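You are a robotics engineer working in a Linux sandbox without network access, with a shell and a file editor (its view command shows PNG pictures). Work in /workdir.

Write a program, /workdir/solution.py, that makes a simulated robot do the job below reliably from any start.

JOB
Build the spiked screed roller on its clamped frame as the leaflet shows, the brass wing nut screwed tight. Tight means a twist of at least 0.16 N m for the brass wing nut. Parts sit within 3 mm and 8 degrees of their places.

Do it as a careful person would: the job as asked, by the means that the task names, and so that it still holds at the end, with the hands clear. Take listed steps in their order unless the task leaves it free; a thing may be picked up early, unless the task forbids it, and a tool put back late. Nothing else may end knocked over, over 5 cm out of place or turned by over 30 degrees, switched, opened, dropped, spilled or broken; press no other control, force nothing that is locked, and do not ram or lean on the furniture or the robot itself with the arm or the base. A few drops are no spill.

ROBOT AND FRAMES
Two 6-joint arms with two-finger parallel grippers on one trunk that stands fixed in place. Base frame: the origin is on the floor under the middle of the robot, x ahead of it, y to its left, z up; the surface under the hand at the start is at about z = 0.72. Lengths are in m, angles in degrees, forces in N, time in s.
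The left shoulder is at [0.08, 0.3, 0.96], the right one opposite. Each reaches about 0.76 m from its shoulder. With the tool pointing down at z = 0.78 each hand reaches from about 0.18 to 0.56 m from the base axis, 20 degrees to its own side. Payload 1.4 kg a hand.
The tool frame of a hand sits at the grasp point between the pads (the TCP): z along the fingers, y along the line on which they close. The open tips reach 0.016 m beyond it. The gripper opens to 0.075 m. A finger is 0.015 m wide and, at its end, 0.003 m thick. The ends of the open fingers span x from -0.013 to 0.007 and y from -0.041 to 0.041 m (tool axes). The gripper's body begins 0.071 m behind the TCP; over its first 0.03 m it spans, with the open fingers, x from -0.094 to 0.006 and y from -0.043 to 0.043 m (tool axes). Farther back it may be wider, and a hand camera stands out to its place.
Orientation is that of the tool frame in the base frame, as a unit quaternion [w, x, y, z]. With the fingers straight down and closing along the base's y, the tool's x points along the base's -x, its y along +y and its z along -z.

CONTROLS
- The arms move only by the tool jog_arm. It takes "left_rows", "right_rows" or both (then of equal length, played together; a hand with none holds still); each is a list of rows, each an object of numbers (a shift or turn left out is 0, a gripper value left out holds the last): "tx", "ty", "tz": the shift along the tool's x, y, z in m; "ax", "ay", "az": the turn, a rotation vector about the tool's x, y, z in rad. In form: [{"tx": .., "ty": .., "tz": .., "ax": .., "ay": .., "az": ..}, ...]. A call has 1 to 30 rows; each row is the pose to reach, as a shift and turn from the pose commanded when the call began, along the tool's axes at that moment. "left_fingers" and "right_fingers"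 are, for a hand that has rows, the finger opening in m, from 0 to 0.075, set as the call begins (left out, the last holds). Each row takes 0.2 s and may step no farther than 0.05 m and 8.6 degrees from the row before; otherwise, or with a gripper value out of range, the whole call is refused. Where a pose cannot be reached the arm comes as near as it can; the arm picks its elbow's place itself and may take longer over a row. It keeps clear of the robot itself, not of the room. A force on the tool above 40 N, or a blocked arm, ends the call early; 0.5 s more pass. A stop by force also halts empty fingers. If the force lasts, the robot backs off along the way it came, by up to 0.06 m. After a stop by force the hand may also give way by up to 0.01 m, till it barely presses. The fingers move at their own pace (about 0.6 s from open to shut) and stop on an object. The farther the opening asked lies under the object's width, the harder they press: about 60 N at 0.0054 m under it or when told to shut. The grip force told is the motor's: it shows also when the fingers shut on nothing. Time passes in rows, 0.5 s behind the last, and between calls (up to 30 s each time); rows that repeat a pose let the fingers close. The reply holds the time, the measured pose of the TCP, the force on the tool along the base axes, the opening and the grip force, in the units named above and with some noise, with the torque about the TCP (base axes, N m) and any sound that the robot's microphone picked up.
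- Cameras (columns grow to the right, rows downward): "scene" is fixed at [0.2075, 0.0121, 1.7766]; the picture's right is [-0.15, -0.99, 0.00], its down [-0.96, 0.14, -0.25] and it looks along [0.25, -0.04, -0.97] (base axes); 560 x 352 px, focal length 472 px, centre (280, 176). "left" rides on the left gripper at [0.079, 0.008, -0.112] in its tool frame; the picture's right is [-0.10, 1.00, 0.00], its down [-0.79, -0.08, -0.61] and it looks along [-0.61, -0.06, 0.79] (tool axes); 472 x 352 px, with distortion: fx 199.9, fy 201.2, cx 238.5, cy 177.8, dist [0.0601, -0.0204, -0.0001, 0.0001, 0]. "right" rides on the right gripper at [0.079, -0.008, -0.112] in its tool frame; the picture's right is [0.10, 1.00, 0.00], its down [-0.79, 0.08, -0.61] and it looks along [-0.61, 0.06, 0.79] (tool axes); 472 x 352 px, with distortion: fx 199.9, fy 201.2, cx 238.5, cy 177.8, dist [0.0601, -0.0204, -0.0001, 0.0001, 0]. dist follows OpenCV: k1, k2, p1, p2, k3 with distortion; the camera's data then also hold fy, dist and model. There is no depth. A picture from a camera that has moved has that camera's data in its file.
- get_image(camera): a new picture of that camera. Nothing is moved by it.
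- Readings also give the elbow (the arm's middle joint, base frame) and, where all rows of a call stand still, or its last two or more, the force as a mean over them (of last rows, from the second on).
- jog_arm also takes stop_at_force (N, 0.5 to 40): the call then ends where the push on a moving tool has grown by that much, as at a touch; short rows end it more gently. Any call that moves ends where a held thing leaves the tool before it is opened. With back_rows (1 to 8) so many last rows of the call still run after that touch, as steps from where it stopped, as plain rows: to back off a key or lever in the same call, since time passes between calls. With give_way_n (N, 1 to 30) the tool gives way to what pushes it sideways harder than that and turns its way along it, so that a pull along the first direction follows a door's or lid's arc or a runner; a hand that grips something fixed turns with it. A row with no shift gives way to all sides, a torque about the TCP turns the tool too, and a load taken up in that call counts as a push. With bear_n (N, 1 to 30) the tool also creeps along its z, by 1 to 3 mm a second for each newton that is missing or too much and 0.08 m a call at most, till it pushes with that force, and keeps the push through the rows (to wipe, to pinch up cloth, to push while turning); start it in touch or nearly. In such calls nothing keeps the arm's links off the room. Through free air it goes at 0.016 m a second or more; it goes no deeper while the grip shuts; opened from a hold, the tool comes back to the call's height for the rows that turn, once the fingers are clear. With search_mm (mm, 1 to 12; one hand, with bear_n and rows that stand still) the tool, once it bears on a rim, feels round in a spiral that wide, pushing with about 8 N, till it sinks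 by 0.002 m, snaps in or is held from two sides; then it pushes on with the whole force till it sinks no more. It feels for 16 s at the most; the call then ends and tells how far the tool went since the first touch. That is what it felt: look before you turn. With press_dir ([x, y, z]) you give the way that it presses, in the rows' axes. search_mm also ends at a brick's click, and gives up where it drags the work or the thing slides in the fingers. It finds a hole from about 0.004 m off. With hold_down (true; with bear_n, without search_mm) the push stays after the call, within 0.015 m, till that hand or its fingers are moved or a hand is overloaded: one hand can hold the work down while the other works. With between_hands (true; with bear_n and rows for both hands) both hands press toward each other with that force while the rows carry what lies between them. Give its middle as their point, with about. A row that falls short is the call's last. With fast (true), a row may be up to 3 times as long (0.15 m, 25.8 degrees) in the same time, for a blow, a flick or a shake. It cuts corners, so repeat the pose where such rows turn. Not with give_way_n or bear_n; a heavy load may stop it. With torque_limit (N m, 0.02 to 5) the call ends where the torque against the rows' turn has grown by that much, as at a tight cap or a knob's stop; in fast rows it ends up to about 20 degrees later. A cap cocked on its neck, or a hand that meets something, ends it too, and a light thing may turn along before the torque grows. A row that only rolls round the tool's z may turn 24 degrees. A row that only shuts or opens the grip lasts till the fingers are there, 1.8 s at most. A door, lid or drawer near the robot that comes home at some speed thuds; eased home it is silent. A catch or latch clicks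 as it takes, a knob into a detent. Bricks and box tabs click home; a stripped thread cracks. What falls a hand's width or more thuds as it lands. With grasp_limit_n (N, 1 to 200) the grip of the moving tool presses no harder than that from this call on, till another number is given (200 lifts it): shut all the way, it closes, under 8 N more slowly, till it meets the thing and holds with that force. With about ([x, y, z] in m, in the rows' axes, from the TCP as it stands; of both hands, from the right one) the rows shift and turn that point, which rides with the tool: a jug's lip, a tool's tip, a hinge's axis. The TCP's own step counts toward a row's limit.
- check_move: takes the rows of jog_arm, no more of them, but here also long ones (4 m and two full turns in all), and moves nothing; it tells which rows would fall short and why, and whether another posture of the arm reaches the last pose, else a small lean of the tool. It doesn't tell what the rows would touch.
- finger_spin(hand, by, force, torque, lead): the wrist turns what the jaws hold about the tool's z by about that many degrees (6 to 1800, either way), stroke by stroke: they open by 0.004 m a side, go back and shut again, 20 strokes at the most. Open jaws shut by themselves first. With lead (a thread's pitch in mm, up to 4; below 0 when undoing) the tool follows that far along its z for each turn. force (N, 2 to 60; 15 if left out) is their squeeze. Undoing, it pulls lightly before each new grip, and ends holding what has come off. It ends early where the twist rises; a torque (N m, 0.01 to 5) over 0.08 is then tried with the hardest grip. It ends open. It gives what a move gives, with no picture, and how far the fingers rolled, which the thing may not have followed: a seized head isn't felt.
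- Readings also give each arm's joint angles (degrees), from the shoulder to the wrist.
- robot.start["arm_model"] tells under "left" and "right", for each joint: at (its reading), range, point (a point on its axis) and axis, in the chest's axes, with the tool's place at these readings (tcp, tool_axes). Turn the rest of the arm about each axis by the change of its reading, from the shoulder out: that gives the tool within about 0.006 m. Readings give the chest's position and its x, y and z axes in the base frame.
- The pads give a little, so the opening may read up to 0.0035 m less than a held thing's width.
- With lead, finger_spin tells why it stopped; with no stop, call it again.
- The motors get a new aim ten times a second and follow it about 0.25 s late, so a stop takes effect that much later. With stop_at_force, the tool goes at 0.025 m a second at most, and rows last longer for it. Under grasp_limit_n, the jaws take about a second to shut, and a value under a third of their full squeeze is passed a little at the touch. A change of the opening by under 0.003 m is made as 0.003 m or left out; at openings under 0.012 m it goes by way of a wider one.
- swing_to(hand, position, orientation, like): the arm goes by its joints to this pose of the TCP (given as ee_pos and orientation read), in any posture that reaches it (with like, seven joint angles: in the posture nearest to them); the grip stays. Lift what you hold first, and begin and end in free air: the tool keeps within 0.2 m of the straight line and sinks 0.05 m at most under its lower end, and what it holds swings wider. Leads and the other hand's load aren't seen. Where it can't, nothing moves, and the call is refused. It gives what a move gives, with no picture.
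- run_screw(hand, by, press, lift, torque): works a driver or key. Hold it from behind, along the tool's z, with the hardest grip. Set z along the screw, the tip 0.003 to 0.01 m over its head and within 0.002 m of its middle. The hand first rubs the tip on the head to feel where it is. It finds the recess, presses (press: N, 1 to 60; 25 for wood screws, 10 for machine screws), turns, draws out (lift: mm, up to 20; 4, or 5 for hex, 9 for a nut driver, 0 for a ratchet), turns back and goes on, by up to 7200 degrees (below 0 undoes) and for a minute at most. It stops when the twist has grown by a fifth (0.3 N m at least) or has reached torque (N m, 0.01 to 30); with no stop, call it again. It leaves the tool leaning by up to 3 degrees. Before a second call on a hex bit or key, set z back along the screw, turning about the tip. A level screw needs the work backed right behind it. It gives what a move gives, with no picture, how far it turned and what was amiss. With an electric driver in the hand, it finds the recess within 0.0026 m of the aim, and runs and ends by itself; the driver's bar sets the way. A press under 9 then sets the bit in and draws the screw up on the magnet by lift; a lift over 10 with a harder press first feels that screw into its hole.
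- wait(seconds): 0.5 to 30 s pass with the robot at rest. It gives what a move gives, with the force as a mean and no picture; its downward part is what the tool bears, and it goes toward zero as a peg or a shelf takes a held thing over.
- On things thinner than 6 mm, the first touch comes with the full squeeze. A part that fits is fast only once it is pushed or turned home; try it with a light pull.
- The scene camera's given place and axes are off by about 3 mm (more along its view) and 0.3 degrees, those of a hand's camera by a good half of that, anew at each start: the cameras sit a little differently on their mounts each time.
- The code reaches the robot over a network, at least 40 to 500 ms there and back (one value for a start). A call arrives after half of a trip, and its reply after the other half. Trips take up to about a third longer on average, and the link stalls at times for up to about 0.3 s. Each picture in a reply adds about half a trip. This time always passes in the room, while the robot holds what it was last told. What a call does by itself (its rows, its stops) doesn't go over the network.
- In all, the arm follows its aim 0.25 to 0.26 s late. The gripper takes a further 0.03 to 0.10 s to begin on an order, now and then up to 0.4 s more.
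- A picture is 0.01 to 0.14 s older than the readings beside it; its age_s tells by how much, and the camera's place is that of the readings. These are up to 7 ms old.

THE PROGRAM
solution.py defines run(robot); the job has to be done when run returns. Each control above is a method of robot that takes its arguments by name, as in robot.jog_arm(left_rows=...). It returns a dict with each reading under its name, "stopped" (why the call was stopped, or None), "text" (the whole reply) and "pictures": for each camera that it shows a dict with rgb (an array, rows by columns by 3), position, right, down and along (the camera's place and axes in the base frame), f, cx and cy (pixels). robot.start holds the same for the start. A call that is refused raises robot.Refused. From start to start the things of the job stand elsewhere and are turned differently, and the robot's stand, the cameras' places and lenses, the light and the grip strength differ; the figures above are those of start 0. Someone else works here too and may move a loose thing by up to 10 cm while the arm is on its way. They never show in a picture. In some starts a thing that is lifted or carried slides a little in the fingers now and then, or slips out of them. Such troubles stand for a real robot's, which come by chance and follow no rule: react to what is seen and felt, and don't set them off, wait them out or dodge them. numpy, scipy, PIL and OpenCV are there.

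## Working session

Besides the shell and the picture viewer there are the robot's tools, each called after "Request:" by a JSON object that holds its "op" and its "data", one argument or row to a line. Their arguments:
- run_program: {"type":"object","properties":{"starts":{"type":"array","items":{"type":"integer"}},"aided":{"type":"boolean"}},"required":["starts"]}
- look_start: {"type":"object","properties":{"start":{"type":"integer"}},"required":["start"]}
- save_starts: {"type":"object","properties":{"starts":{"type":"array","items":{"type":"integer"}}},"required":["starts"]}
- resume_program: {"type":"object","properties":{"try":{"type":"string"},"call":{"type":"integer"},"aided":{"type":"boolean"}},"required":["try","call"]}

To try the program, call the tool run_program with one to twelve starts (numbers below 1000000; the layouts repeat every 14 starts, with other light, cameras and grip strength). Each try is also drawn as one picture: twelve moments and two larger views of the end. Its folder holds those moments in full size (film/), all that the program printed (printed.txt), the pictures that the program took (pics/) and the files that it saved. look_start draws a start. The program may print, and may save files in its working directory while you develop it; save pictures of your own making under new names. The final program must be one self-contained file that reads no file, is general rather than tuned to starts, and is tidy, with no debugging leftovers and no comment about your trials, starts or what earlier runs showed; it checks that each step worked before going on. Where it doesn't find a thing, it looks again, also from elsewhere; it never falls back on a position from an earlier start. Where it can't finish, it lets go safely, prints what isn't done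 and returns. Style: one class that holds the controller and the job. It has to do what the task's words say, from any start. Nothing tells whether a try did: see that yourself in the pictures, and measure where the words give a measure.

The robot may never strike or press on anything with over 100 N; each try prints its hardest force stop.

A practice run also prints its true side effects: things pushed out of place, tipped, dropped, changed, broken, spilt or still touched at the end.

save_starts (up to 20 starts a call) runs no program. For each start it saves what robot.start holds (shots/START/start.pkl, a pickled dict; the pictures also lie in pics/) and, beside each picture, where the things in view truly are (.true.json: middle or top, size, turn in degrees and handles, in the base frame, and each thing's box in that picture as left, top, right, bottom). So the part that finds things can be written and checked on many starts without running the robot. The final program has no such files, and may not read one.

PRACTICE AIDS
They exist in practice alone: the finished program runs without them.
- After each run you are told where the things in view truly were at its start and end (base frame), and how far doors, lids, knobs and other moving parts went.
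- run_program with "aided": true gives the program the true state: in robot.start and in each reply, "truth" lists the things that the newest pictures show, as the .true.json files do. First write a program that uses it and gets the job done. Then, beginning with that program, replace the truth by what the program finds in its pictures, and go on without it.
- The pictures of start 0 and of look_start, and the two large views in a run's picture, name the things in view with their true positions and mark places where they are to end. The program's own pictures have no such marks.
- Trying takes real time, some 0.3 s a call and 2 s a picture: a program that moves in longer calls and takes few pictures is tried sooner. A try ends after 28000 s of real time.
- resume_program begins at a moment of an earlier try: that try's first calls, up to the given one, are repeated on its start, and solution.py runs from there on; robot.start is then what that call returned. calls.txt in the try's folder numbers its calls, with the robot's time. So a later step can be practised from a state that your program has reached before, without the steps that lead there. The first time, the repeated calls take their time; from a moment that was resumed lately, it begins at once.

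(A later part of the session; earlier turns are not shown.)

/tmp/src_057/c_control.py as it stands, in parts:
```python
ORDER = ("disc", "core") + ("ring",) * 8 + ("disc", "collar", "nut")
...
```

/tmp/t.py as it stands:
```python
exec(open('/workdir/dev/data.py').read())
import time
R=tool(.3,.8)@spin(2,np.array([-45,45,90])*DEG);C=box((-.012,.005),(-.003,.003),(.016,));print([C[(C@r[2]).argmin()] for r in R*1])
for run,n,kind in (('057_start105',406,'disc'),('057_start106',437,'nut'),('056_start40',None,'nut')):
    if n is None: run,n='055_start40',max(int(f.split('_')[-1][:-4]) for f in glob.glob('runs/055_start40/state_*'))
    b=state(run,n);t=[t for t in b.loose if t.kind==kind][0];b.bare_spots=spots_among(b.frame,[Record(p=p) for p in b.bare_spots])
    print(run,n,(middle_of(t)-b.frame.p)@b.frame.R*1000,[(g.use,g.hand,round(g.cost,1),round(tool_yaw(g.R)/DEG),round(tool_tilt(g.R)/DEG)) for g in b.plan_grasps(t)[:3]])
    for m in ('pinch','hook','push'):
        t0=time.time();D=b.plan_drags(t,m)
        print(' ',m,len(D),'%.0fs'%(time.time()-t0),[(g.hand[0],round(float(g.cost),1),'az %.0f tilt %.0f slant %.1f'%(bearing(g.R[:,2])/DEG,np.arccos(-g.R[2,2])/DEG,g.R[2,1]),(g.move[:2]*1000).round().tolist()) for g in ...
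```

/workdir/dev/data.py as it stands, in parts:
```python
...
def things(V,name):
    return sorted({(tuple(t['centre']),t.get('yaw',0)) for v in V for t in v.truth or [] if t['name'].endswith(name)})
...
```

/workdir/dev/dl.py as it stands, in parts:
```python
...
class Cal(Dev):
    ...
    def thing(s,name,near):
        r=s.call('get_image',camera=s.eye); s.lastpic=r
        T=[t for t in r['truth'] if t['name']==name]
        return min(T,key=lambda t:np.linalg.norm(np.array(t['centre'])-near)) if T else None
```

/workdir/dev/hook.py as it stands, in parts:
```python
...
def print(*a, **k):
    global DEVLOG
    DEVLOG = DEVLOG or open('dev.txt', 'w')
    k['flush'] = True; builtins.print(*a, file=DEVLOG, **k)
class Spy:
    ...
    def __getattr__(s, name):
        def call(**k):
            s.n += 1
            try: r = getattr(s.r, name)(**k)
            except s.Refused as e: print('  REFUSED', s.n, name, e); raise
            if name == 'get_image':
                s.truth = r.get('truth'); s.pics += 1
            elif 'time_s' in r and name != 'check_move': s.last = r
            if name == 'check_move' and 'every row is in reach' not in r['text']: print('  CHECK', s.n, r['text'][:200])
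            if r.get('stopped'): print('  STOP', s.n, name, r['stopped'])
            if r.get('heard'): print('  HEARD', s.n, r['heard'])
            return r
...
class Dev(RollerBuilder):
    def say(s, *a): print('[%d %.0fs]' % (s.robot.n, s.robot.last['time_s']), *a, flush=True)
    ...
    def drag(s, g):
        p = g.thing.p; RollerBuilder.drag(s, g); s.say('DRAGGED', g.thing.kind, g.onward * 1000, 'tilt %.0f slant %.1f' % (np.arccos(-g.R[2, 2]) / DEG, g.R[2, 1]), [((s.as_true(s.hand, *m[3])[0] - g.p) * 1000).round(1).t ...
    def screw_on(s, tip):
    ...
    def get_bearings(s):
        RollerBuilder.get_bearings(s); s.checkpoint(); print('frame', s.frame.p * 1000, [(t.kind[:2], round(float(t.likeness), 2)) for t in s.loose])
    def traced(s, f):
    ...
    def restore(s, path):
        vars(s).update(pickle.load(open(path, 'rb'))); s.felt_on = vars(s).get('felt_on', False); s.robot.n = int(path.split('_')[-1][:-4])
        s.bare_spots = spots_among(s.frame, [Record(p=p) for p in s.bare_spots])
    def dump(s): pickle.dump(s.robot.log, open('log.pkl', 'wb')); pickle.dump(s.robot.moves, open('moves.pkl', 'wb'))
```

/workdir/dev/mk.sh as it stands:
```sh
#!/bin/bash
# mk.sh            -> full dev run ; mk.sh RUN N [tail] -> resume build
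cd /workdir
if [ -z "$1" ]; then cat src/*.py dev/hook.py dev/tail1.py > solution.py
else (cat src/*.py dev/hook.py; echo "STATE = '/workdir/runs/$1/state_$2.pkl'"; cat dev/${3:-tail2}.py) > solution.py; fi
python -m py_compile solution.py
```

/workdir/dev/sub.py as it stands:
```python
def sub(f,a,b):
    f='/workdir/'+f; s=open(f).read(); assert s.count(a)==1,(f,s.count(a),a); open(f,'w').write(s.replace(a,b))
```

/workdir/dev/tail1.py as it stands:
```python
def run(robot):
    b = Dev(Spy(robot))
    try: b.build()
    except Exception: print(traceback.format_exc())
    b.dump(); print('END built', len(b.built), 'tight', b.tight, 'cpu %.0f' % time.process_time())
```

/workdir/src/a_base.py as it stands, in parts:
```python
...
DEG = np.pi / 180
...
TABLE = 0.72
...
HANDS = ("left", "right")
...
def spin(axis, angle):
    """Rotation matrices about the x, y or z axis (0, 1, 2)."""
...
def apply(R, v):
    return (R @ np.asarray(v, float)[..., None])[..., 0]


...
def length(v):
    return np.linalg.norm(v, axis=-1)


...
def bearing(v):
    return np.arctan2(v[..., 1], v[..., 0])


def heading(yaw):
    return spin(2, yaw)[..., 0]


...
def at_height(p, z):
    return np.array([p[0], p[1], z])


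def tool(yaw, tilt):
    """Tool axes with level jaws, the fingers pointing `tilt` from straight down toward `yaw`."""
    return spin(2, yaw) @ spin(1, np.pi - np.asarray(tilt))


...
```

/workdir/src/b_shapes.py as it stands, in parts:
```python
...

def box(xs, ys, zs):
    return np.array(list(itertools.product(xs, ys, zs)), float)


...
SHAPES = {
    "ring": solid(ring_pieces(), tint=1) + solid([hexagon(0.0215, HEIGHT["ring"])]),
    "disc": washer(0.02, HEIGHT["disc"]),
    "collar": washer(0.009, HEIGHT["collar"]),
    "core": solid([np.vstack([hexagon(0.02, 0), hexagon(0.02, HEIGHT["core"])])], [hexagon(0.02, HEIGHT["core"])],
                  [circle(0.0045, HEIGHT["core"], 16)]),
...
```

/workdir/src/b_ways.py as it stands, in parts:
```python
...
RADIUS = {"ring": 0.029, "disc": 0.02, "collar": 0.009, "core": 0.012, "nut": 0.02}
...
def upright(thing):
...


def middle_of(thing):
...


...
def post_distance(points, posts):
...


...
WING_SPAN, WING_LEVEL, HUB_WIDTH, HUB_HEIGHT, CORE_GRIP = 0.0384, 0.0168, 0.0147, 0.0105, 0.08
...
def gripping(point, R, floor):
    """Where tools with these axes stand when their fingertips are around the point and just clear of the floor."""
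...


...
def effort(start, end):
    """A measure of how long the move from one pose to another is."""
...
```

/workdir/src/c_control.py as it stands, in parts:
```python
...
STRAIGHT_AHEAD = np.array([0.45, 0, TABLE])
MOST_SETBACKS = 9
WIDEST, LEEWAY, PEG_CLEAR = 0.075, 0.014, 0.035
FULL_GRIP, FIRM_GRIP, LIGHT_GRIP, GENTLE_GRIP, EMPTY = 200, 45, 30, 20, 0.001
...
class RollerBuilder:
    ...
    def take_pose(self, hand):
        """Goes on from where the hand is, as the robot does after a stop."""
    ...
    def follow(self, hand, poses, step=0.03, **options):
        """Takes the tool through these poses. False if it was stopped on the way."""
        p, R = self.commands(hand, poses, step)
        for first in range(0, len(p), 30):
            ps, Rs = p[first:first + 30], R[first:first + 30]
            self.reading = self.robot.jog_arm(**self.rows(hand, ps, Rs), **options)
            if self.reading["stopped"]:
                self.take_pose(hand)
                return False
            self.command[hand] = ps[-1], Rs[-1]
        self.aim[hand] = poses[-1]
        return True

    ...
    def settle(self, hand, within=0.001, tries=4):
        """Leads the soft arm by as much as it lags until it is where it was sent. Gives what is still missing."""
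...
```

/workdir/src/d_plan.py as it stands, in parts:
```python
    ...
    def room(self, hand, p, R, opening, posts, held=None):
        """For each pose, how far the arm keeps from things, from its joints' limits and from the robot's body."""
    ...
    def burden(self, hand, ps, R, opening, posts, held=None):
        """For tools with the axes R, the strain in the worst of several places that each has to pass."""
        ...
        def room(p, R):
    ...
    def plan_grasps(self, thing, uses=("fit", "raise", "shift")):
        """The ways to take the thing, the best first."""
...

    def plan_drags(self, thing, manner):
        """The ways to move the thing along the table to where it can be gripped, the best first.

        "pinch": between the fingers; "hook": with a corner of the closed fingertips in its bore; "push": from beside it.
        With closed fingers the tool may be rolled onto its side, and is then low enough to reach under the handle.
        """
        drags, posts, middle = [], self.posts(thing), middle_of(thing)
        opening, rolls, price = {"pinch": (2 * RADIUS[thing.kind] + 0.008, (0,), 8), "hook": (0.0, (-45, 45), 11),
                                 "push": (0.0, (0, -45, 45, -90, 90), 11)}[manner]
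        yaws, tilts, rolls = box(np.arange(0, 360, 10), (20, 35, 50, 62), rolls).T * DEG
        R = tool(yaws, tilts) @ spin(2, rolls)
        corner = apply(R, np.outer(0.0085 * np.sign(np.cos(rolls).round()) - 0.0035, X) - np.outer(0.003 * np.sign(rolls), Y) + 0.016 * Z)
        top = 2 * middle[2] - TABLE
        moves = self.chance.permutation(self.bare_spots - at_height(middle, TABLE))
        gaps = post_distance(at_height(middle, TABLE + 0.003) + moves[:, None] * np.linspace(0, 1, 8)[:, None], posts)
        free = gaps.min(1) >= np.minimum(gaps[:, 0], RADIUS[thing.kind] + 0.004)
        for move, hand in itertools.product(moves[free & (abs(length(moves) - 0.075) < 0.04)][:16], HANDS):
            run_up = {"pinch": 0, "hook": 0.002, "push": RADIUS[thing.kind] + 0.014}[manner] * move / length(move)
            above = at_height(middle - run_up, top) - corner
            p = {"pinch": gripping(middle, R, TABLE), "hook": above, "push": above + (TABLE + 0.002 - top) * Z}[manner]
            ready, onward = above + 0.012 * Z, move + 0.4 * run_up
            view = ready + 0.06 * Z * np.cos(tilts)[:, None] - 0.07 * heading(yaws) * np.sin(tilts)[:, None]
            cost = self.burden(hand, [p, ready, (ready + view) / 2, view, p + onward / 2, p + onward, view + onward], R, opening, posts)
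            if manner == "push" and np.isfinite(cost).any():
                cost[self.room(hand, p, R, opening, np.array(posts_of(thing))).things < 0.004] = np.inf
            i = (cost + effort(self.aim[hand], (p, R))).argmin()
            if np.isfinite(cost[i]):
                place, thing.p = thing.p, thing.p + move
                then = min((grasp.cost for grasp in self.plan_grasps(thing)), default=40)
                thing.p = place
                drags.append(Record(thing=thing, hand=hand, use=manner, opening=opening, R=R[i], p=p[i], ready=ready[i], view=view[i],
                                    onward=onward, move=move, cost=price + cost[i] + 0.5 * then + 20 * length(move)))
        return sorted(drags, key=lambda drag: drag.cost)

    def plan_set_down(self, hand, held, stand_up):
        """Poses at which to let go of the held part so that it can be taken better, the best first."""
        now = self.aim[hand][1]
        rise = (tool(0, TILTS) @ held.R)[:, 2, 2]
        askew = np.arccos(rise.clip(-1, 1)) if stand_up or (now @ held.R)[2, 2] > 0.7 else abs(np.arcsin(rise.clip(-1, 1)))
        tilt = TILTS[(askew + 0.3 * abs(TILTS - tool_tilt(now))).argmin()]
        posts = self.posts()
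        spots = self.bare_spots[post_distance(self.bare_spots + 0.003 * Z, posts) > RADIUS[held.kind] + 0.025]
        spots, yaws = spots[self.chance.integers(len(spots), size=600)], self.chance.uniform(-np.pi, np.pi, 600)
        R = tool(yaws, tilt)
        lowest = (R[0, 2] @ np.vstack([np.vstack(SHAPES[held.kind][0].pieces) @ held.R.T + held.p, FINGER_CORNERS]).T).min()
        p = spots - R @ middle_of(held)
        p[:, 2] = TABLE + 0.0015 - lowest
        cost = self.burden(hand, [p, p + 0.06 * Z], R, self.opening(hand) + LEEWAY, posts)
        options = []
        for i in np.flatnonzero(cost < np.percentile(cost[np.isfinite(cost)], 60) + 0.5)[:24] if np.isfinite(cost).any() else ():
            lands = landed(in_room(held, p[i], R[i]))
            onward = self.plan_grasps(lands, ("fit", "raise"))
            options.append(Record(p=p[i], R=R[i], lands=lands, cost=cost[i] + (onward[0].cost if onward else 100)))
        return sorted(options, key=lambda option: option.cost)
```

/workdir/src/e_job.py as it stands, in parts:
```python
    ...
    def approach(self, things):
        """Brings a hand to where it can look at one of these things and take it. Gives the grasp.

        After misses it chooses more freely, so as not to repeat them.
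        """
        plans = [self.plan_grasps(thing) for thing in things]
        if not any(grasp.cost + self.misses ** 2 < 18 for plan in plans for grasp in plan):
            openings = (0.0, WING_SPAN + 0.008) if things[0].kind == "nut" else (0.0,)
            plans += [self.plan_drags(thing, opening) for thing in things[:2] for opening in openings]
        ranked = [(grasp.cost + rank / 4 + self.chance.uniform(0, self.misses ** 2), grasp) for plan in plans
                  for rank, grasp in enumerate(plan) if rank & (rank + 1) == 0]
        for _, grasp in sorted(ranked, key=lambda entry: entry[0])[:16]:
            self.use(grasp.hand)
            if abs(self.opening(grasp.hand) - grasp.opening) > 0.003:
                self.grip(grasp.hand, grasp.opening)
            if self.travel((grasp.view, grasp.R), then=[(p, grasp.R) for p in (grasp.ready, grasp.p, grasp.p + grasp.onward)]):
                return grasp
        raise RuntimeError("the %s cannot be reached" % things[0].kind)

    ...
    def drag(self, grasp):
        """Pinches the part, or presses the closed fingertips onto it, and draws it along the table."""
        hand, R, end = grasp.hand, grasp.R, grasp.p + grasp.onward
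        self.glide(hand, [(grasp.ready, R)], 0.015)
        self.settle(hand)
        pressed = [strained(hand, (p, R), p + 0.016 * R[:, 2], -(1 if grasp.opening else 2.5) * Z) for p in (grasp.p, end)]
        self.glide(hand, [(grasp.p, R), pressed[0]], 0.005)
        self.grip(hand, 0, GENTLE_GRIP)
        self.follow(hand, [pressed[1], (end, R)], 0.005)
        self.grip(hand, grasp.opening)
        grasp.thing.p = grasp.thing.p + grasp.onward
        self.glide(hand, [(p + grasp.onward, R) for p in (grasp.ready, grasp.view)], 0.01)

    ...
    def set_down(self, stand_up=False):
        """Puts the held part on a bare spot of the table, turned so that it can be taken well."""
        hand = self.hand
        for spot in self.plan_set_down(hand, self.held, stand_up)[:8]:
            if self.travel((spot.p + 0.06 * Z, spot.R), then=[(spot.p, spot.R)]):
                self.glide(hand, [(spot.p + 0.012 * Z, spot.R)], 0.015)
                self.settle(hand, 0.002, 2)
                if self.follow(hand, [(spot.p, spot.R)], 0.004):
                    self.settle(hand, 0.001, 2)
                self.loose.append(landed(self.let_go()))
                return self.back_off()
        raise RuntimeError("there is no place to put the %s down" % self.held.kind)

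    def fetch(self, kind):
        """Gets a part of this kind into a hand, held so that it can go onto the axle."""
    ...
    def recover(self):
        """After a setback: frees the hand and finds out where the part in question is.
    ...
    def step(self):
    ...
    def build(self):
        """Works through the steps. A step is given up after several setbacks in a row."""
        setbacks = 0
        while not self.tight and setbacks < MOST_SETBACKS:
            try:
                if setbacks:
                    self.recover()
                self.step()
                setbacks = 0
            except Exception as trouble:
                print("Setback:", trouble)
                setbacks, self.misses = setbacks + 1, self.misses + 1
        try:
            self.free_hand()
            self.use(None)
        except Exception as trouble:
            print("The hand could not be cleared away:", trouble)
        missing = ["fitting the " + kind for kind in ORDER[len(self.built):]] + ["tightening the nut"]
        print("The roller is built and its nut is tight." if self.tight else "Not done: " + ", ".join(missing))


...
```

```bash
cd /workdir; cat > /tmp/e.py <<'E'
import sys,re;sys.path.insert(0,'/workdir/dev')
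from sub import sub
s=open('src/d_plan.py').read()
a=s.index('    def plan_drags(');b=s.index('    def plan_set_down(')
s=s[:a]+'''    def plan_drags(self, thing, manner):
        """The ways to move the thing along the table to where it can be gripped, the best first.

        "pinch": between the fingers; "hook": with a corner of the closed fingertips on it, in its bore if that is upright;
        "push": from beside it. Closed fingers may be rolled onto their side, and are then low enough to reach under the handle.
        """
        drags, posts, middle, radius = [], self.posts(thing), middle_of(thing), RADIUS[thing.kind]
        opening, rolls, run_ups, price = {"pinch": (2 * radius + 0.008, (0,), (0,), 8),
                                          "hook": (0.0, (-45, 45), (0.002,), 11 if upright(thing) else 17),
                                          "push": (0.0, (0, -45, 45, -90, 90), radius + np.array([-0.006, 0.002, 0.01]), 11)}[manner]
        yaws, tilts, rolls, run_ups = (box(np.arange(0, 360, 10), (20, 35, 50, 62), rolls, run_ups) * [DEG, DEG, DEG, 1]).T
        R = tool(yaws, tilts) @ spin(2, rolls)
        corner = apply(R, np.outer(0.0085 * np.cos(rolls).round() - 0.0035, X) - np.outer(0.003 * np.sign(rolls), Y) + 0.016 * Z)
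        own = np.array([(x, y, 0.001, TABLE, z) for x, y, z in np.vstack(SHAPES[thing.kind][0].pieces) @ thing.R.T + thing.p])
        top = 2 * middle[2] - TABLE
        moves = self.chance.permutation(self.bare_spots - at_height(middle, TABLE))
        gaps = post_distance(at_height(middle, TABLE + 0.003) + moves[:, None] * np.linspace(0, 1, 8)[:, None], posts)
        free = gaps.min(1) >= np.minimum(gaps[:, 0], radius + 0.004)
        for move, hand in itertools.product(moves[free & (abs(length(moves) - 0.075) < 0.04)][:16], HANDS):
            above = at_height(middle, top) - np.outer(run_ups, move / length(move)) - corner
            p = {"pinch": gripping(middle, R, TABLE), "hook": above, "push": above + (TABLE + 0.002 - top) * Z}[manner]
            ready = above + 0.012 * Z
            view = ready + 0.06 * Z * np.cos(tilts)[:, None] - 0.07 * heading(yaws) * np.sin(tilts)[:, None]
            cost = self.burden(hand, [p, ready, (ready + view) / 2, view, p + move / 2, p + move, view + move], R, opening, posts)
            able = np.isfinite(cost)
            if manner == "push" and able.any():
                cost[able] += ((0.006 - self.room(hand, p[able], R[able], opening, own).things) / 0.001).clip(0) ** 2
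            i = (cost + effort(self.aim[hand], (p, R))).argmin()
            if able.any():
                place, thing.p = thing.p, thing.p + move
                then = min((grasp.cost for grasp in self.plan_grasps(thing)), default=40)
                thing.p = place
                drags.append(Record(thing=thing, hand=hand, use="drag", opening=opening, R=R[i], p=p[i], ready=ready[i], view=view[i],
                                    onward=move, press=2.5 if manner == "hook" else 0.5,
                                    cost=price + cost[i] + 0.5 * then + 20 * length(move)))
        return sorted(drags, key=lambda drag: drag.cost)

'''+s[b:]
open('src/d_plan.py','w').write(s)
sub('src/b_shapes.py','''def box(xs, ys, zs):
    return np.array(list(itertools.product(xs, ys, zs)), float)''','''def box(*values):
    """All combinations of these values; for two each of x, y and z, the corners of a box."""
    return np.array(list(itertools.product(*values)), float)''')
sub('src/e_job.py','''            openings = (0.0, WING_SPAN + 0.008) if things[0].kind == "nut" else (0.0,)
            plans += [self.plan_drags(thing, opening) for thing in things[:2] for opening in openings]
''','''            plans += [self.plan_drags(thing, manner) for thing in things[:2] for manner in ("pinch", "hook", "push")
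                      if thing.kind != "core" or not upright(thing)]
''')
sub('src/e_job.py','-(1 if grasp.opening else 2.5) * Z)','-grasp.press * Z)')
sub('src/e_job.py','"""Pinches the part, or presses the closed fingertips onto it, and draws it along the table."""','"""Brings the fingertips down around, onto or beside the part and moves it along the table."""')
E
python /tmp/e.py; sed -i 's/g.move\[/g.onward[/' /tmp/t.py; python /tmp/t.py
```

```text
[array([0.01, 0.  , 0.02]), array([ 0.01, -0.  ,  0.02]), array([-0.01, -0.  ,  0.02])]
057_start105 406 [170.59 -31.14   6.  ] []
  pinch 0 0s []
  hook 5 1s [('r', 13.2, 'az 70 tilt 50 slant 0.5', [-2.0, -49.0]), ('r', 14.4, 'az 40 tilt 50 slant 0.5', [-41.0, -8.0]), ('r', 15.5, 'az 70 tilt 62 slant -0.6', [36.0, -90.0])]
  push 12 3s [('r', 25.8, 'az 70 tilt 50 slant 0.8', [-2.0, 94.0]), ('r', 25.8, 'az 70 tilt 50 slant 0.8', [-2.0, 74.0]), ('r', 35.4, 'az 70 tilt 62 slant -0.6', [36.0, 33.0])]
057_start106 437 [162.    35.62   8.  ] []
  pinch 0 0s []
  hook 30 3s [('r', 21.9, 'az -50 tilt 50 slant -0.5', [-82.0, 39.0]), ('l', 22.1, 'az -70 tilt 62 slant 0.6', [-82.0, 39.0]), ('r', 25.2, 'az -50 tilt 50 slant -0.5', [-45.0, 39.0])]
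  push 32 6s [('r', 15.8, 'az -50 tilt 50 slant -0.5', [-82.0, 58.0]), ('r', 20.7, 'az -50 tilt 50 slant -0.5', [-64.0, 20.0]), ('r', 21.9, 'az -50 tilt 50 slant -0.5', [-45.0, 39.0])]
055_start40 1787 [ 226.84 -110.42    7.98] []
  pinch 6 1s [('r', 18.1, 'az -20 tilt 35 slant 0.0', [7.0, 38.0]), ('r', 18.5, 'az 0 tilt 50 slant 0.0', [4.0, 66.0]), ('r', 19.1, 'az 10 tilt 50 slant 0.0', [-8.0, 53.0])]
  hook 16 2s [('r', 25.9, 'az -10 tilt 35 slant 0.4', [4.0, 66.0]), ('r', 26.1, 'az 30 tilt 35 slant -0.4', [7.0, 38.0]), ('r', 26.1, 'az 0 tilt 35 slant 0.4', [2.0, 94.0])]
  push 16 9s [('r', 21.7, 'az 10 tilt 50 slant 0.0', [17.0, 79.0]), ('r', 21.7, 'az 10 tilt 50 slant 0.0', [7.0, 38.0]), ('r', 22.0, 'az -40 tilt 35 slant 0.0', [32.0, 64.0])]
```

```bash
cd /workdir; cat > /tmp/e.py <<'E'
import sys,re;sys.path.insert(0,'/workdir/dev')
from sub import sub
sub('src/d_plan.py','if manner == "push" and able.any():','if manner != "hook" and able.any():')
sub('dev/hook.py',"s.say('DRAGGED', g.thing.kind,","s.say('DRAGGED', g.thing.kind, 'press', g.press, 'az %.0f' % (bearing(g.R[:, 2]) / DEG),")
E
python /tmp/e.py; cat > dev/tail7.py <<'E'
def run(robot):
    b = Dev(Spy(robot)); b.restore(STATE); b.chance = np.random.default_rng(int(time.time())); b.errors.pop('scene', 0)
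    try: b.fetch(ORDER[len(b.built)])
    except Exception: print(traceback.format_exc())
    b.dump(); print('END built', len(b.built), 'cpu %.0f' % time.process_time())
E
dev/mk.sh 057_start105 406 tail7
```

```text
(no output)
```

Request:
{"op": "resume_program", "data": {
  "try": "057_start105",
  "call": 406,
  "aided": true
}}

```text
start 105: the program ran to its end; ended at 628 s after 23 calls; force stops 0; side effects: sr disc2 is still touched; picture: runs/059_start105/film.png
truly, at the start (base frame, m): six-sided core middle [0.512, -0.16, 0.798], turned -119.0 degrees; spike ring middle [0.388, -0.295, 0.728], turned -140.0 degrees; spike ring middle [0.341, 0.219, 0.728], turned 44.0 degrees; spike ring middle [0.509, 0.056, 0.728], turned -85.0 degrees; spike ring middle [0.337, 0.075, 0.728], turned 55.0 degrees; spike ring middle [0.347, -0.027, 0.728], turned 168.0 degrees; spike ring middle [0.446, 0.169, 0.728], turned 67.0 degrees; spike ring middle [0.63, 0.005, 0.728], turned 56.0 degrees; spike ring middle [0.707, 0.219, 0.728], turned -29.0 degrees; end disc middle [0.391, -0.126, 0.726], turned 90.0 degrees; end disc middle [0.63, -0.082, 0.726], turned -161.0 degrees; steel collar middle [0.597, -0.145, 0.725], turned -80.0 degrees; brass wing nut middle [0.433, -0.204, 0.728], turned 157.0 degrees; square walnut block middle [0.413, 0.342, 0.73], turned -91.0 degrees; short walnut block middle [0.343, 0.325, 0.73], turned -91.0 degrees; short walnut block middle [0.483, 0.325, 0.73], turned -89.0 degrees
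truly, at the end (base frame, m): six-sided core middle [0.458, -0.05, 0.838], turned -122.0 degrees; spike ring middle [0.458, -0.05, 0.845], turned -61.0 degrees; spike ring middle [0.458, -0.05, 0.829], turned -1.0 degrees; spike ring middle [0.458, -0.05, 0.861], turned -61.0 degrees; spike ring middle [0.458, -0.05, 0.798], turned 59.0 degrees; spike ring middle [0.458, -0.05, 0.782], turned 119.0 degrees; spike ring middle [0.458, -0.05, 0.814], turned 59.0 degrees; spike ring middle [0.458, -0.05, 0.893], turned 57.0 degrees; spike ring middle [0.458, -0.05, 0.877], turned -122.0 degrees; end disc middle [0.458, -0.05, 0.768], turned 170.0 degrees; end disc middle [0.576, -0.134, 0.798], turned -161.0 degrees; steel collar middle [0.597, -0.145, 0.725], turned -80.0 degrees; brass wing nut middle [0.433, -0.204, 0.728], turned 157.0 degrees; peg block middle [0.507, -0.161, 0.74], turned -119.0 degrees; roller leaflet middle [0.795, -0.119, 0.853], turned -92.0 degrees; oak sample middle [0.568, -0.425, 0.728], turned -3.0 degrees
truly, parts that move: blue mailer left inner wall turns from 90 (shut) to 0 (open) degrees: -0 at the start, -0 to -0 on the way, -0 at the end; blue mailer left wall top turns from 90 (shut) to 0 (open) degrees: -0 at the start, -0 to -0 on the way, -0 at the end; blue mailer front wall turns from 90 (shut) to 0 (open) degrees: 0 at the start, 0 to 0 on the way, 0 at the end; blue mailer left front ear turns from 90 (shut) to 0 (open) degrees: -0 at the start, -0 to -0 on the way, -0 at the end
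```

```bash
cd /workdir; cut -c1-200 $(ls -d runs/0*_start* | tail -1)/dev.txt
```

```text
[411 602s] approach disc right drag yaw 7 tilt 40 cost 14.0 [628.9 -78.1 720. ]
[412 602s] locate True score 0.53/0.53 moved [-1.7  0.9  0. ] vs truth [-2.3  4.9  0. ] tilt 0/0
[418 615s] DRAGGED disc press 2.5 az 40 [-40.8 -28.9   0. ] tilt 50 slant 0.5 [[-4.2, -1.9, -7.7], [-43.1, -27.8, -4.6]] [0.0, 0.0]
[421 620s] approach disc right fit yaw 80 tilt 45 cost 2.0 [ 586.3 -106.4  720. ]
[422 620s] locate True score 0.69/0.69 moved [1.3 3.8 0. ] vs truth [3.2 2.8 0. ] tilt 0/0
[429 628s] picked close look 0.65 [-0.   0.1 -1.6] widths [0.0386] lead [ 0.6  0.6 -3.2]
END built 10 cpu 6
```

Request:
{"op": "resume_program", "data": {
  "try": "057_start105",
  "call": 406,
  "aided": true
}}

```text
start 105: the program ran to its end; ended at 696 s after 68 calls; force stops 0; side effects: sr disc2 is still touched; picture: runs/060_start105/film.png
truly, at the start (base frame, m): six-sided core middle [0.512, -0.16, 0.798], turned -119.0 degrees; spike ring middle [0.388, -0.295, 0.728], turned -140.0 degrees; spike ring middle [0.341, 0.219, 0.728], turned 44.0 degrees; spike ring middle [0.509, 0.056, 0.728], turned -85.0 degrees; spike ring middle [0.337, 0.075, 0.728], turned 55.0 degrees; spike ring middle [0.347, -0.027, 0.728], turned 168.0 degrees; spike ring middle [0.446, 0.169, 0.728], turned 67.0 degrees; spike ring middle [0.63, 0.005, 0.728], turned 56.0 degrees; spike ring middle [0.707, 0.219, 0.728], turned -29.0 degrees; end disc middle [0.391, -0.126, 0.726], turned 90.0 degrees; end disc middle [0.63, -0.082, 0.726], turned -161.0 degrees; steel collar middle [0.597, -0.145, 0.725], turned -80.0 degrees; brass wing nut middle [0.433, -0.204, 0.728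], turned 157.0 degrees; square walnut block middle [0.413, 0.342, 0.73], turned -91.0 degrees; short walnut block middle [0.343, 0.325, 0.73], turned -91.0 degrees; short walnut block middle [0.483, 0.325, 0.73], turned -89.0 degrees
truly, at the end (base frame, m): six-sided core middle [0.458, -0.05, 0.838], turned -122.0 degrees; spike ring middle [0.458, -0.05, 0.845], turned -61.0 degrees; spike ring middle [0.458, -0.05, 0.829], turned -1.0 degrees; spike ring middle [0.458, -0.05, 0.861], turned -61.0 degrees; spike ring middle [0.458, -0.05, 0.798], turned 59.0 degrees; spike ring middle [0.458, -0.05, 0.782], turned 119.0 degrees; spike ring middle [0.458, -0.05, 0.814], turned 59.0 degrees; spike ring middle [0.458, -0.05, 0.893], turned 57.0 degrees; spike ring middle [0.458, -0.05, 0.877], turned -122.0 degrees; end disc middle [0.458, -0.05, 0.768], turned 170.0 degrees; end disc middle [0.594, -0.131, 0.799], turned -114.0 degrees; steel collar middle [0.597, -0.145, 0.725], turned -80.0 degrees; brass wing nut middle [0.433, -0.204, 0.728], turned 157.0 degrees; peg block middle [0.507, -0.161, 0.74], turned -119.0 degrees; roller leaflet middle [0.795, -0.119, 0.853], turned -92.0 degrees; oak sample middle [0.568, -0.425, 0.728], turned -3.0 degrees
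truly, parts that move: blue mailer left front ear turns from 90 (shut) to 0 (open) degrees: -0 at the start, -0 to -0 on the way, -0 at the end; blue mailer left wall top turns from 90 (shut) to 0 (open) degrees: -0 at the start, -0 to -0 on the way, -0 at the end; blue mailer left inner wall turns from 90 (shut) to 0 (open) degrees: -0 at the start, -0 to -0 on the way, -0 at the end
```

Request:
{"op": "resume_program", "data": {
  "try": "057_start105",
  "call": 406,
  "aided": true
}}

```text
start 105: the program ran to its end; ended at 630 s after 27 calls; force stops 0; side effects: sr disc2 is still touched; picture: runs/061_start105/film.png
truly, at the start (base frame, m): six-sided core middle [0.512, -0.16, 0.798], turned -119.0 degrees; spike ring middle [0.388, -0.295, 0.728], turned -140.0 degrees; spike ring middle [0.341, 0.219, 0.728], turned 44.0 degrees; spike ring middle [0.509, 0.056, 0.728], turned -85.0 degrees; spike ring middle [0.337, 0.075, 0.728], turned 55.0 degrees; spike ring middle [0.347, -0.027, 0.728], turned 168.0 degrees; spike ring middle [0.446, 0.169, 0.728], turned 67.0 degrees; spike ring middle [0.63, 0.005, 0.728], turned 56.0 degrees; spike ring middle [0.707, 0.219, 0.728], turned -29.0 degrees; end disc middle [0.391, -0.126, 0.726], turned 90.0 degrees; end disc middle [0.63, -0.082, 0.726], turned -161.0 degrees; steel collar middle [0.597, -0.145, 0.725], turned -80.0 degrees; brass wing nut middle [0.433, -0.204, 0.728], turned 157.0 degrees; square walnut block middle [0.413, 0.342, 0.73], turned -91.0 degrees; short walnut block middle [0.343, 0.325, 0.73], turned -91.0 degrees; short walnut block middle [0.483, 0.325, 0.73], turned -89.0 degrees
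truly, at the end (base frame, m): six-sided core middle [0.458, -0.05, 0.838], turned -122.0 degrees; spike ring middle [0.458, -0.05, 0.845], turned -61.0 degrees; spike ring middle [0.458, -0.05, 0.829], turned -1.0 degrees; spike ring middle [0.458, -0.05, 0.861], turned -61.0 degrees; spike ring middle [0.458, -0.05, 0.798], turned 59.0 degrees; spike ring middle [0.458, -0.05, 0.782], turned 119.0 degrees; spike ring middle [0.458, -0.05, 0.814], turned 59.0 degrees; spike ring middle [0.458, -0.05, 0.893], turned 57.0 degrees; spike ring middle [0.458, -0.05, 0.877], turned -122.0 degrees; end disc middle [0.458, -0.05, 0.768], turned 170.0 degrees; end disc middle [0.599, -0.145, 0.8], turned -147.0 degrees; steel collar middle [0.597, -0.145, 0.725], turned -80.0 degrees; brass wing nut middle [0.433, -0.204, 0.728], turned 157.0 degrees; peg block middle [0.507, -0.161, 0.74], turned -119.0 degrees; roller leaflet middle [0.795, -0.119, 0.853], turned -92.0 degrees; oak sample middle [0.568, -0.425, 0.728], turned -3.0 degrees
truly, parts that move: blue mailer left front ear turns from 90 (shut) to 0 (open) degrees: -0 at the start, -0 to -0 on the way, -0 at the end; blue mailer left wall top turns from 90 (shut) to 0 (open) degrees: -0 at the start, -0 to -0 on the way, -0 at the end; blue mailer left inner wall turns from 90 (shut) to 0 (open) degrees: -0 at the start, -0 to -0 on the way, -0 at the end
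```

```bash
cd /workdir; for d in $(ls -d runs/0*_start* | tail -2); do cut -c1-170 $d/dev.txt; done; dev/mk.sh 057_start106 437 tail7
```

```text
[411 602s] approach disc right drag yaw 37 tilt 40 cost 13.2 [628.9 -78.1 720. ]
[412 602s] locate True score 0.63/0.63 moved [-1.3  1.3  0. ] vs truth [0.2 5.  0. ] tilt 0/0
[418 614s] DRAGGED disc press 2.5 az 70 [ -2.2 -49.4   0. ] tilt 50 slant 0.5 [[-0.5, -0.3, -4.3], [-3.2, -48.1, -3.4]] [0.0, 0.0]
[421 618s] approach disc right fit yaw 10 tilt 35 cost 0.8 [ 624.9 -127.3  720. ]
[422 618s] locate False score 0.06/0.49 moved [10.9 39.7  0. ] vs truth [-0.4  4.8  0. ] tilt 0/0
[424 622s] approach disc right fit yaw 80 tilt 50 cost 4.0 [628.8 -86.3 720. ]
[425 622s] locate True score 0.68/0.68 moved [-4.1 -0.9  0. ] vs truth [0.3 1.1 0. ] tilt 0/0
[433 632s] MISSED close look 0.65 [-0.   1.2 -1. ] widths [0.0, 0.0518] lead [0. 0. 0.]
[435 633s] approach disc right fit yaw 80 tilt 50 cost 2.7 [628.9 -90.5 720. ]
[436 633s] locate False score 0.23/0.69 moved [23.  -1.1  0. ] vs truth [0.7 1.2 0. ] tilt 0/0
[439 642s] approach disc right drag yaw 37 tilt 40 cost 14.5 [634.  -68.1 720. ]
[440 642s] locate True score 0.65/0.65 moved [1.1 4.  0. ] vs truth [0.8 5.3 0. ] tilt 0/0
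[447 656s] DRAGGED disc press 2.5 az 70 [ -7.3 -59.4   0. ] tilt 50 slant 0.5 [[-0.8, -1.7, -4.7], [-10.7, -58.2, -7.7]] [0.0, 0.0]
[450 659s] approach disc right fit yaw 40 tilt 45 cost 0.8 [ 625.1 -123.7  720. ]
[451 659s] locate False score 0.10/0.61 moved [38.7 34.9  0. ] vs truth [-1.   4.6  0. ] tilt 0/0
[454 668s] approach disc right drag yaw 7 tilt 40 cost 13.2 [632.3 -72.1 720. ]
[455 668s] locate True score 0.58/0.58 moved [1.  1.1 0. ] vs truth [-2.2  4.5  0. ] tilt 0/0
[461 681s] DRAGGED disc press 2.5 az 40 [-24.9 -34.9   0. ] tilt 50 slant 0.5 [[-2.7, -3.9, -7.9], [-27.6, -32.6, -4.4]] [0.0, 0.0]
[464 686s] approach disc right fit yaw 80 tilt 45 cost 1.2 [ 608.3 -105.8  720. ]
[465 686s] locate True score 0.69/0.69 moved [2.8 5.6 0. ] vs truth [2.6 2.2 0. ] tilt 0/0
[474 696s] picked close look 0.63 [-0.   0.5 -1.3] widths [0.0374] lead [-1.   0.3 -1.7]
END built 10 cpu 17
[411 602s] approach disc right drag yaw 37 tilt 40 cost 13.2 [628.9 -78.1 720. ]
[412 602s] locate True score 0.64/0.64 moved [-1.5  1.3  0. ] vs truth [-0.  5.  0.] tilt 0/0
[418 615s] DRAGGED disc press 2.5 az 70 [ -2.2 -49.4   0. ] tilt 50 slant 0.5 [[-1.4, -2.5, -7.8], [-3.7, -47.0, -2.1]] [0.0, 0.0]
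[421 619s] approach disc right fit yaw 10 tilt 35 cost 0.8 [ 624.7 -127.4  720. ]
[422 619s] locate False score 0.10/0.42 moved [-7.2  8.   0. ] vs truth [-1.   4.4  0. ] tilt 0/0
[424 621s] approach disc right fit yaw 50 tilt 45 cost 1.0 [ 616.3 -120.8  720. ]
[425 621s] locate True score 0.58/0.58 moved [-2.7 -1.   0. ] vs truth [-0.6  3.1  0. ] tilt 0/0
[433 630s] picked close look 0.60 [ 0.   1.4 -0.9] widths [0.0374] lead [-0.1 -0.2 -4.4]
END built 10 cpu 7
```

Request:
{"op": "resume_program", "data": {
  "try": "057_start106",
  "call": 437,
  "aided": true
}}

```text
start 106: the program ran to its end; ended at 853 s after 100 calls; force stops 0; side effects: sr nut is still touched; picture: runs/062_start106/film.png
truly, at the start (base frame, m): six-sided core middle [0.599, -0.29, 0.798], turned -104.0 degrees; spike ring middle [0.329, -0.244, 0.728], turned 179.0 degrees; spike ring middle [0.251, -0.136, 0.728], turned -66.0 degrees; spike ring middle [0.501, -0.043, 0.728], turned 159.0 degrees; spike ring middle [0.292, -0.049, 0.728], turned 93.0 degrees; spike ring middle [0.445, -0.153, 0.728], turned -72.0 degrees; spike ring middle [0.404, -0.04, 0.728], turned 92.0 degrees; spike ring middle [0.409, -0.4, 0.728], turned 178.0 degrees; spike ring middle [0.58, -0.131, 0.728], turned -78.0 degrees; end disc middle [0.433, -0.522, 0.726], turned 82.0 degrees; end disc middle [0.312, -0.41, 0.726], turned 50.0 degrees; steel collar middle [0.512, -0.373, 0.725], turned -30.0 degrees; brass wing nut middle [0.57, -0.215, 0.728], turned 96.0 degrees; long walnut block middle [0.363, 0.245, 0.73], turned -89.0 degrees; long walnut block middle [0.433, 0.245, 0.73], turned -90.0 degrees; long walnut block middle [0.293, 0.245, 0.73], turned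 -90.0 degrees
truly, at the end (base frame, m): spike ring middle [0.408, -0.25, 0.893], turned -141.0 degrees; spike ring middle [0.408, -0.25, 0.861], turned -141.0 degrees; spike ring middle [0.408, -0.25, 0.798], turned 159.0 degrees; spike ring middle [0.408, -0.25, 0.829], turned 39.0 degrees; spike ring middle [0.408, -0.25, 0.845], turned -21.0 degrees; spike ring middle [0.408, -0.25, 0.814], turned 39.0 degrees; spike ring middle [0.408, -0.25, 0.782], turned 159.0 degrees; spike ring middle [0.408, -0.25, 0.877], turned -21.0 degrees; end disc middle [0.408, -0.249, 0.908], turned 151.0 degrees; end disc middle [0.408, -0.25, 0.768], turned 118.0 degrees; steel collar middle [0.408, -0.25, 0.919], turned -30.0 degrees; brass wing nut middle [0.345, -0.147, 0.81], turned -3.0 degrees; short walnut block middle [0.293, 0.125, 0.73], turned -91.0 degrees; square walnut block middle [0.363, 0.142, 0.73], turned -91.0 degrees; short walnut block middle [0.433, 0.125, 0.73], turned -89.0 degrees; peg block middle [0.595, -0.29, 0.74], turned -104.0 degrees
truly, parts that move: blue mailer left inner wall turns from 90 (shut) to 0 (open) degrees: -0 at the start, -0 to -0 on the way, -0 at the end; blue mailer left wall top turns from 90 (shut) to 0 (open) degrees: -0 at the start, -0 to -0 on the way, -0 at the end; blue mailer left front ear turns from 90 (shut) to 0 (open) degrees: -0 at the start, -0 to -0 on the way, -0 at the end
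```

```bash
cd /workdir; for d in $(ls -d runs/0*_start* | tail -1); do cut -c1-170 $d/dev.txt; done
```

```text
[440 681s] approach nut right drag yaw -17 tilt 40 cost 16.3 [ 563.4 -210.   728. ]
[441 681s] locate True score 0.58/0.58 moved [-0.9 -0.3  0. ] vs truth [1.  6.8 0. ] tilt 90/90 dyaw 1
[449 697s] DRAGGED nut press 0.5 az -47 [-82.   39.2   0. ] tilt 50 slant -0.5 [[-0.7, -0.8, -2.5], [-80.0, 37.0, -1.2]] [0.0, 0.0]
[452 701s] approach nut right raise yaw 7 tilt -5 cost 5.6 [ 480.6 -170.9  728. ]
[453 701s] locate False score 0.07/0.58 moved [ 20.6 -29.2  -0. ] vs truth [ 3.8  3.9 -0. ] tilt 90/90 dyaw 1
[459 743s] approach nut left drag yaw -80 tilt 50 cost 13.1 [ 504.5 -197.4  728. ]
[460 743s] locate True score 0.42/0.42 moved [1.2 1.5 0. ] vs truth [-2.3  5.6 -0. ] tilt 90/90 dyaw -0
[469 762s] DRAGGED nut press 0.5 az -81 [-58.   59.8   0. ] tilt 50 slant 0.0 [[-1.4, 0.0, -0.6], [-58.5, 57.3, 0.5]] [0.0128, 0.0475]
[476 777s] approach nut left shift yaw -66 tilt 40 cost 12.3 [ 448.1 -138.5  728. ]
[477 777s] locate True score 0.42/0.42 moved [5.6 1.  0. ] vs truth [ 0.8  4.5 -0. ] tilt 90/90 dyaw 2
[484 786s] picked close look 0.42 [ 0.  -0.1  0.4] widths [0.0097] lead [-1.4 -0.1 -1.9]
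[491 796s] set down nut [ 357.6 -141.3  728. ] lying
[494 802s] approach nut left raise yaw 56 tilt -10 cost 0.7 [ 357.6 -141.3  728. ]
[495 802s] locate True score 0.55/0.55 moved [0.5 3.4 0. ] vs truth [5.7 0.3 0.2] tilt 89/90 dyaw 4
[503 812s] picked close look 0.50 [-1.4 -0.9  0. ] widths [0.0378] lead [-0.2 -1.5 -2.1]
[504 812s] held ['0.49'] change [-0.   2.   1.6] [-0.6  0.  -0. ] vs truth [6.1 0.5 3. ] tilt 90/90 dyaw 3
  CHECK 505 left hand would fall short: row 28, 29, 30 (row 28: joint 4, 6 at its end (1 is at the shoulder); short by 0.003 m and 156.0 degrees; another posture of the a
  CHECK 506 left hand would fall short: row 28, 29, 30 (row 28: joint 4, 6 at its end (1 is at the shoulder); short by 0.003 m and 156.0 degrees; another posture of the a
  CHECK 507 left hand would fall short: row 28, 29, 30 (row 28: joint 4, 6 at its end (1 is at the shoulder); short by 0.003 m and 156.0 degrees; another posture of the a
  CHECK 508 left hand would fall short: row 26, 27, 28, 29, 30 (row 26: joint 4 at its end (1 is at the shoulder); short by 0.011 m and 171.0 degrees; another posture of 
  CHECK 509 left hand would fall short: row 28, 29, 30 (row 28: joint 6 at its end (1 is at the shoulder); short by 0.004 m and 152.0 degrees; another posture of the arm 
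  CHECK 510 left hand would fall short: row 28, 29, 30 (row 28: joint 6 at its end (1 is at the shoulder); short by 0.003 m and 152.0 degrees; another posture of the arm 
  CHECK 511 left hand would fall short: row 28, 29, 30 (row 28: joint 6 at its end (1 is at the shoulder); short by 0.003 m and 152.0 degrees; another posture of the arm 
  CHECK 512 left hand would fall short: row 28, 29, 30 (row 28: joint 6 at its end (1 is at the shoulder); short by 0.003 m and 152.0 degrees; another posture of the arm 
[519 828s] set down nut [ 380.2 -146.4  720. ] upright
[524 840s] approach nut right fit yaw 19 tilt 30 cost 2.7 [ 380.2 -146.4  720. ]
[525 840s] locate False score 0.31/0.55 moved [-1.8  5.6  0. ] vs truth [5.5 4.8 0.5] tilt 0/0 dyaw -0
[527 843s] approach nut right fit yaw -2 tilt 30 cost 1.6 [ 376.7 -141.7  720. ]
[528 843s] locate True score 0.43/0.45 moved [ 0.1 -0.   0. ] vs truth [3.6 6.5 0.5] tilt 0/0 dyaw -2
[537 853s] picked close look 0.51 [-0.  -0.9  0.4] widths [0.0023] lead [2.  1.  3.4]
END built 12 cpu 53
```

```bash
cd /workdir; grep -nE "^\[6[2-7][0-9] |STOP 6[0-9][0-9] " runs/057_start102/dev.txt | cut -c1-190; sed -n 655,672p runs/057_start102/calls.txt | tr '\n' ';'; grep Setback runs/057_start102/dev.txt | cut -c1-80 | sort | uniq -c | sort -rn; grep -E "left the tool" runs/057_start102/dev.txt | grep STOP | cut -c1-80
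```

```text
86:[620 856s] held ['0.51'] change [-0.   0.7  3.4] [-0.  -0.  -0.6] vs truth [-9.4  2.7  1.8] tilt 0/2 dyaw -3
87:[624 866s] sweep ring right [10.9  1.3 26.8] yaw 56 off 10 tilt 40 axle 0.27 at 3.7
88:[627 883s] NOT ON *27 *27 *27 to 0.9287 of 0.8437 in 3 calls
89:[633 888s] SLID ['0.18', '0.62'] change [-0.5  1.   1.4] [ 0.  15.  -0.3] vs truth [-8.2  0.9 -1.5] tilt 15/11 dyaw -3
91:[633 888s] checkpoint 3 cpu 208
92:[642 930s] set down ring [404.9 -77.  720. ] upright
93:[644 962s] approach ring right fit yaw -250 tilt 45 cost 1.8 [404.9 -77.  720. ]
94:[645 962s] locate True score 0.46/0.46 moved [-2.2  0.5  0. ] vs truth [-4.4 12.1  0. ] tilt 0/0 dyaw -2
95:[653 971s] picked close look 0.47 [0.  0.2 1.3] widths [0.0558] lead [-3.2 -0.3 -2.8]
96:[657 975s] held ['0.46'] change [0.  0.9 1.4] [ 0.   0.  -0.6] vs truth [-14.3   2.4   1.6] tilt 0/1 dyaw -2
97:  STOP 661 jog_arm stopped in row 17 (right hand): the held thing left the tool; the commanded pose is now the measured one
100:[661 984s] checkpoint 3 cpu 327
101:  STOP 665 jog_arm stopped in row 4 (right hand): the force on the tool passed its limit at 42 N (the readings are from after the stop); the commanded pose is now the measured one
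103:[665 1019s] checkpoint 3 cpu 373
104:  STOP 669 jog_arm stopped in row 5 (right hand): the held thing left the tool; the commanded pose is now the measured one
106:[669 1053s] checkpoint 3 cpu 425
107:[675 1058s] NOT SEATED ring [] [(0.782, 'ring'), (0.838, 'core')]
108:[678 1060s] NOT SEATED ring [] [(0.782, 'ring'), (0.838, 'core')]
655 974.2 s jog_arm;656 975.0 s jog_arm;657 975.2 s get_image;658 977.8 s jog_arm;659 978.6 s jog_arm;660 979.4 s jog_arm;661 983.8 s jog_arm;662 984.8 s jog_arm;663 987.6 s jog_arm;664 1017.7 s check_move;665 1019.0 s jog_arm;666 1020.0 s jog_arm;667 1021.1 s jog_arm;668 1051.2 s check_move;669 1053.1 s jog_arm;670 1054.1 s jog_arm;671 1055.5 s jog_arm;672 1056.3 s jog_arm;     22 Setback: a move was stopped: stopped in row 1 (left hand): the force on the tool
      9 Setback: a move was stopped: stopped in row 3 (left hand): the force on the tool
      2 Setback: the ring is not where it was
      2 Setback: the ring has slid in the fingers
      2 Setback: the ring cannot be taken in a useful way
      1 Setback: the nut cannot be taken in a useful way
      1 Setback: the core is not where it was
      1 Setback: a move was stopped: stopped in row 5 (right hand): the held thing left 
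      1 Setback: a move was stopped: stopped in row 4 (right hand): the force on the too
      1 Setback: a move was stopped: stopped in row 4 (left hand): the held thing left t
      1 Setback: a move was stopped: stopped in row 17 (right hand): the held thing left
      1 Setback: a move was stopped: stopped in row 1 (left hand): the held thing left t
  STOP 661 jog_arm stopped in row 17 (right hand): the held thing left the tool;
  STOP 669 jog_arm stopped in row 5 (right hand): the held thing left the tool; 
  STOP 4194 jog_arm stopped in row 1 (left hand): the held thing left the tool; 
  STOP 5315 jog_arm stopped in row 4 (left hand): the held thing left the tool; 
  STOP 5465 jog_arm stopped in row 1 (left hand): the held thing left the tool; 
```

```bash
cd /workdir; cat > /tmp/e.py <<'E'
import sys,re;sys.path.insert(0,'/workdir/dev')
from sub import sub
sub('src/c_control.py','''            if self.reading["stopped"]:
                self.take_pose(hand)
                return False
''','''            if self.reading["stopped"]:
                self.take_pose(hand)
                if "left the tool" in self.reading["stopped"]:
                    self.held = None
                return False
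''')
sub('src/c_control.py','MOST_SETBACKS = 9\n','SETBACKS_IN_A_ROW, SETBACKS_IN_ALL = 9, 20\n')
sub('src/e_job.py','''        """Works through the steps. A step is given up after several setbacks in a row."""
        setbacks = 0
        while not self.tight and setbacks < MOST_SETBACKS:
            try:
                if setbacks:
                    self.recover()
                self.step()
                setbacks = 0
            except Exception as trouble:
                print("Setback:", trouble)
                setbacks, self.misses = setbacks + 1, self.misses + 1
''','''        """Works through the steps. The job is given up after too many setbacks."""
        in_a_row = in_all = 0
        while not self.tight and in_a_row < SETBACKS_IN_A_ROW and in_all < SETBACKS_IN_ALL:
            try:
                if in_a_row:
                    self.recover()
                self.step()
                in_a_row = 0
            except Exception as trouble:
                print("Setback:", trouble)
                in_a_row, in_all, self.misses = in_a_row + 1, in_all + 1, self.misses + 1
''')
sub('src/e_job.py','''                if self.follow(hand, [(spot.p, spot.R)], 0.004):
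                    self.settle(hand, 0.001, 2)
                self.loose''','''                if self.follow(hand, [(spot.p, spot.R)], 0.004):
                    self.settle(hand, 0.001, 2)
                elif not self.held:
                    raise RuntimeError("a part left the fingers as it was put down")
                self.loose''')
sub('dev/hook.py','''            s.n += 1
''','''            s.n += 1
            if s.n > 1700: raise KeyboardInterrupt
''')
sub('dev/tail1.py','except Exception','except BaseException')
sub('dev/tail2.py','except Exception','except BaseException')
sub('dev/hook.py',"print('frame', s.frame.p * 1000,","print('frame', s.frame.p * 1000, 'score %.2f' % s.frame.score,")
E
python /tmp/e.py; grep -n "self.follow(" src/*.py; dev/mk.sh
```

```text
src/c_control.py:97:        if not self.follow(hand, poses, step):
src/e_job.py:81:        self.follow(hand, [pressed[1], (end, R)], 0.005)
src/e_job.py:130:                if self.follow(hand, [(spot.p, spot.R)], 0.004):
src/e_job.py:410:            free = self.twist() - idle < TWIST and self.follow(hand, stroke(foot, plan.tilt, start, plan.last), torque_limit=0.45)
```

```bash
cd /workdir; cat > /tmp/e.py <<'E'
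import sys,re;sys.path.insert(0,'/workdir/dev')
from sub import sub
sub('src/c_control.py','''                if "left the tool" in self.reading["stopped"]:
                    self.held = None
''','')
sub('src/c_control.py','''        if not self.follow(hand, poses, step):
''','''        if not self.follow(hand, poses, step):
            if "left the tool" in self.reading["stopped"]:
                self.held = None
''')
sub('src/e_job.py','''                elif not self.held:
                    raise RuntimeError("a part left the fingers as it was put down")
''','')
E
python /tmp/e.py; dev/mk.sh
```

```text
(no output)
```

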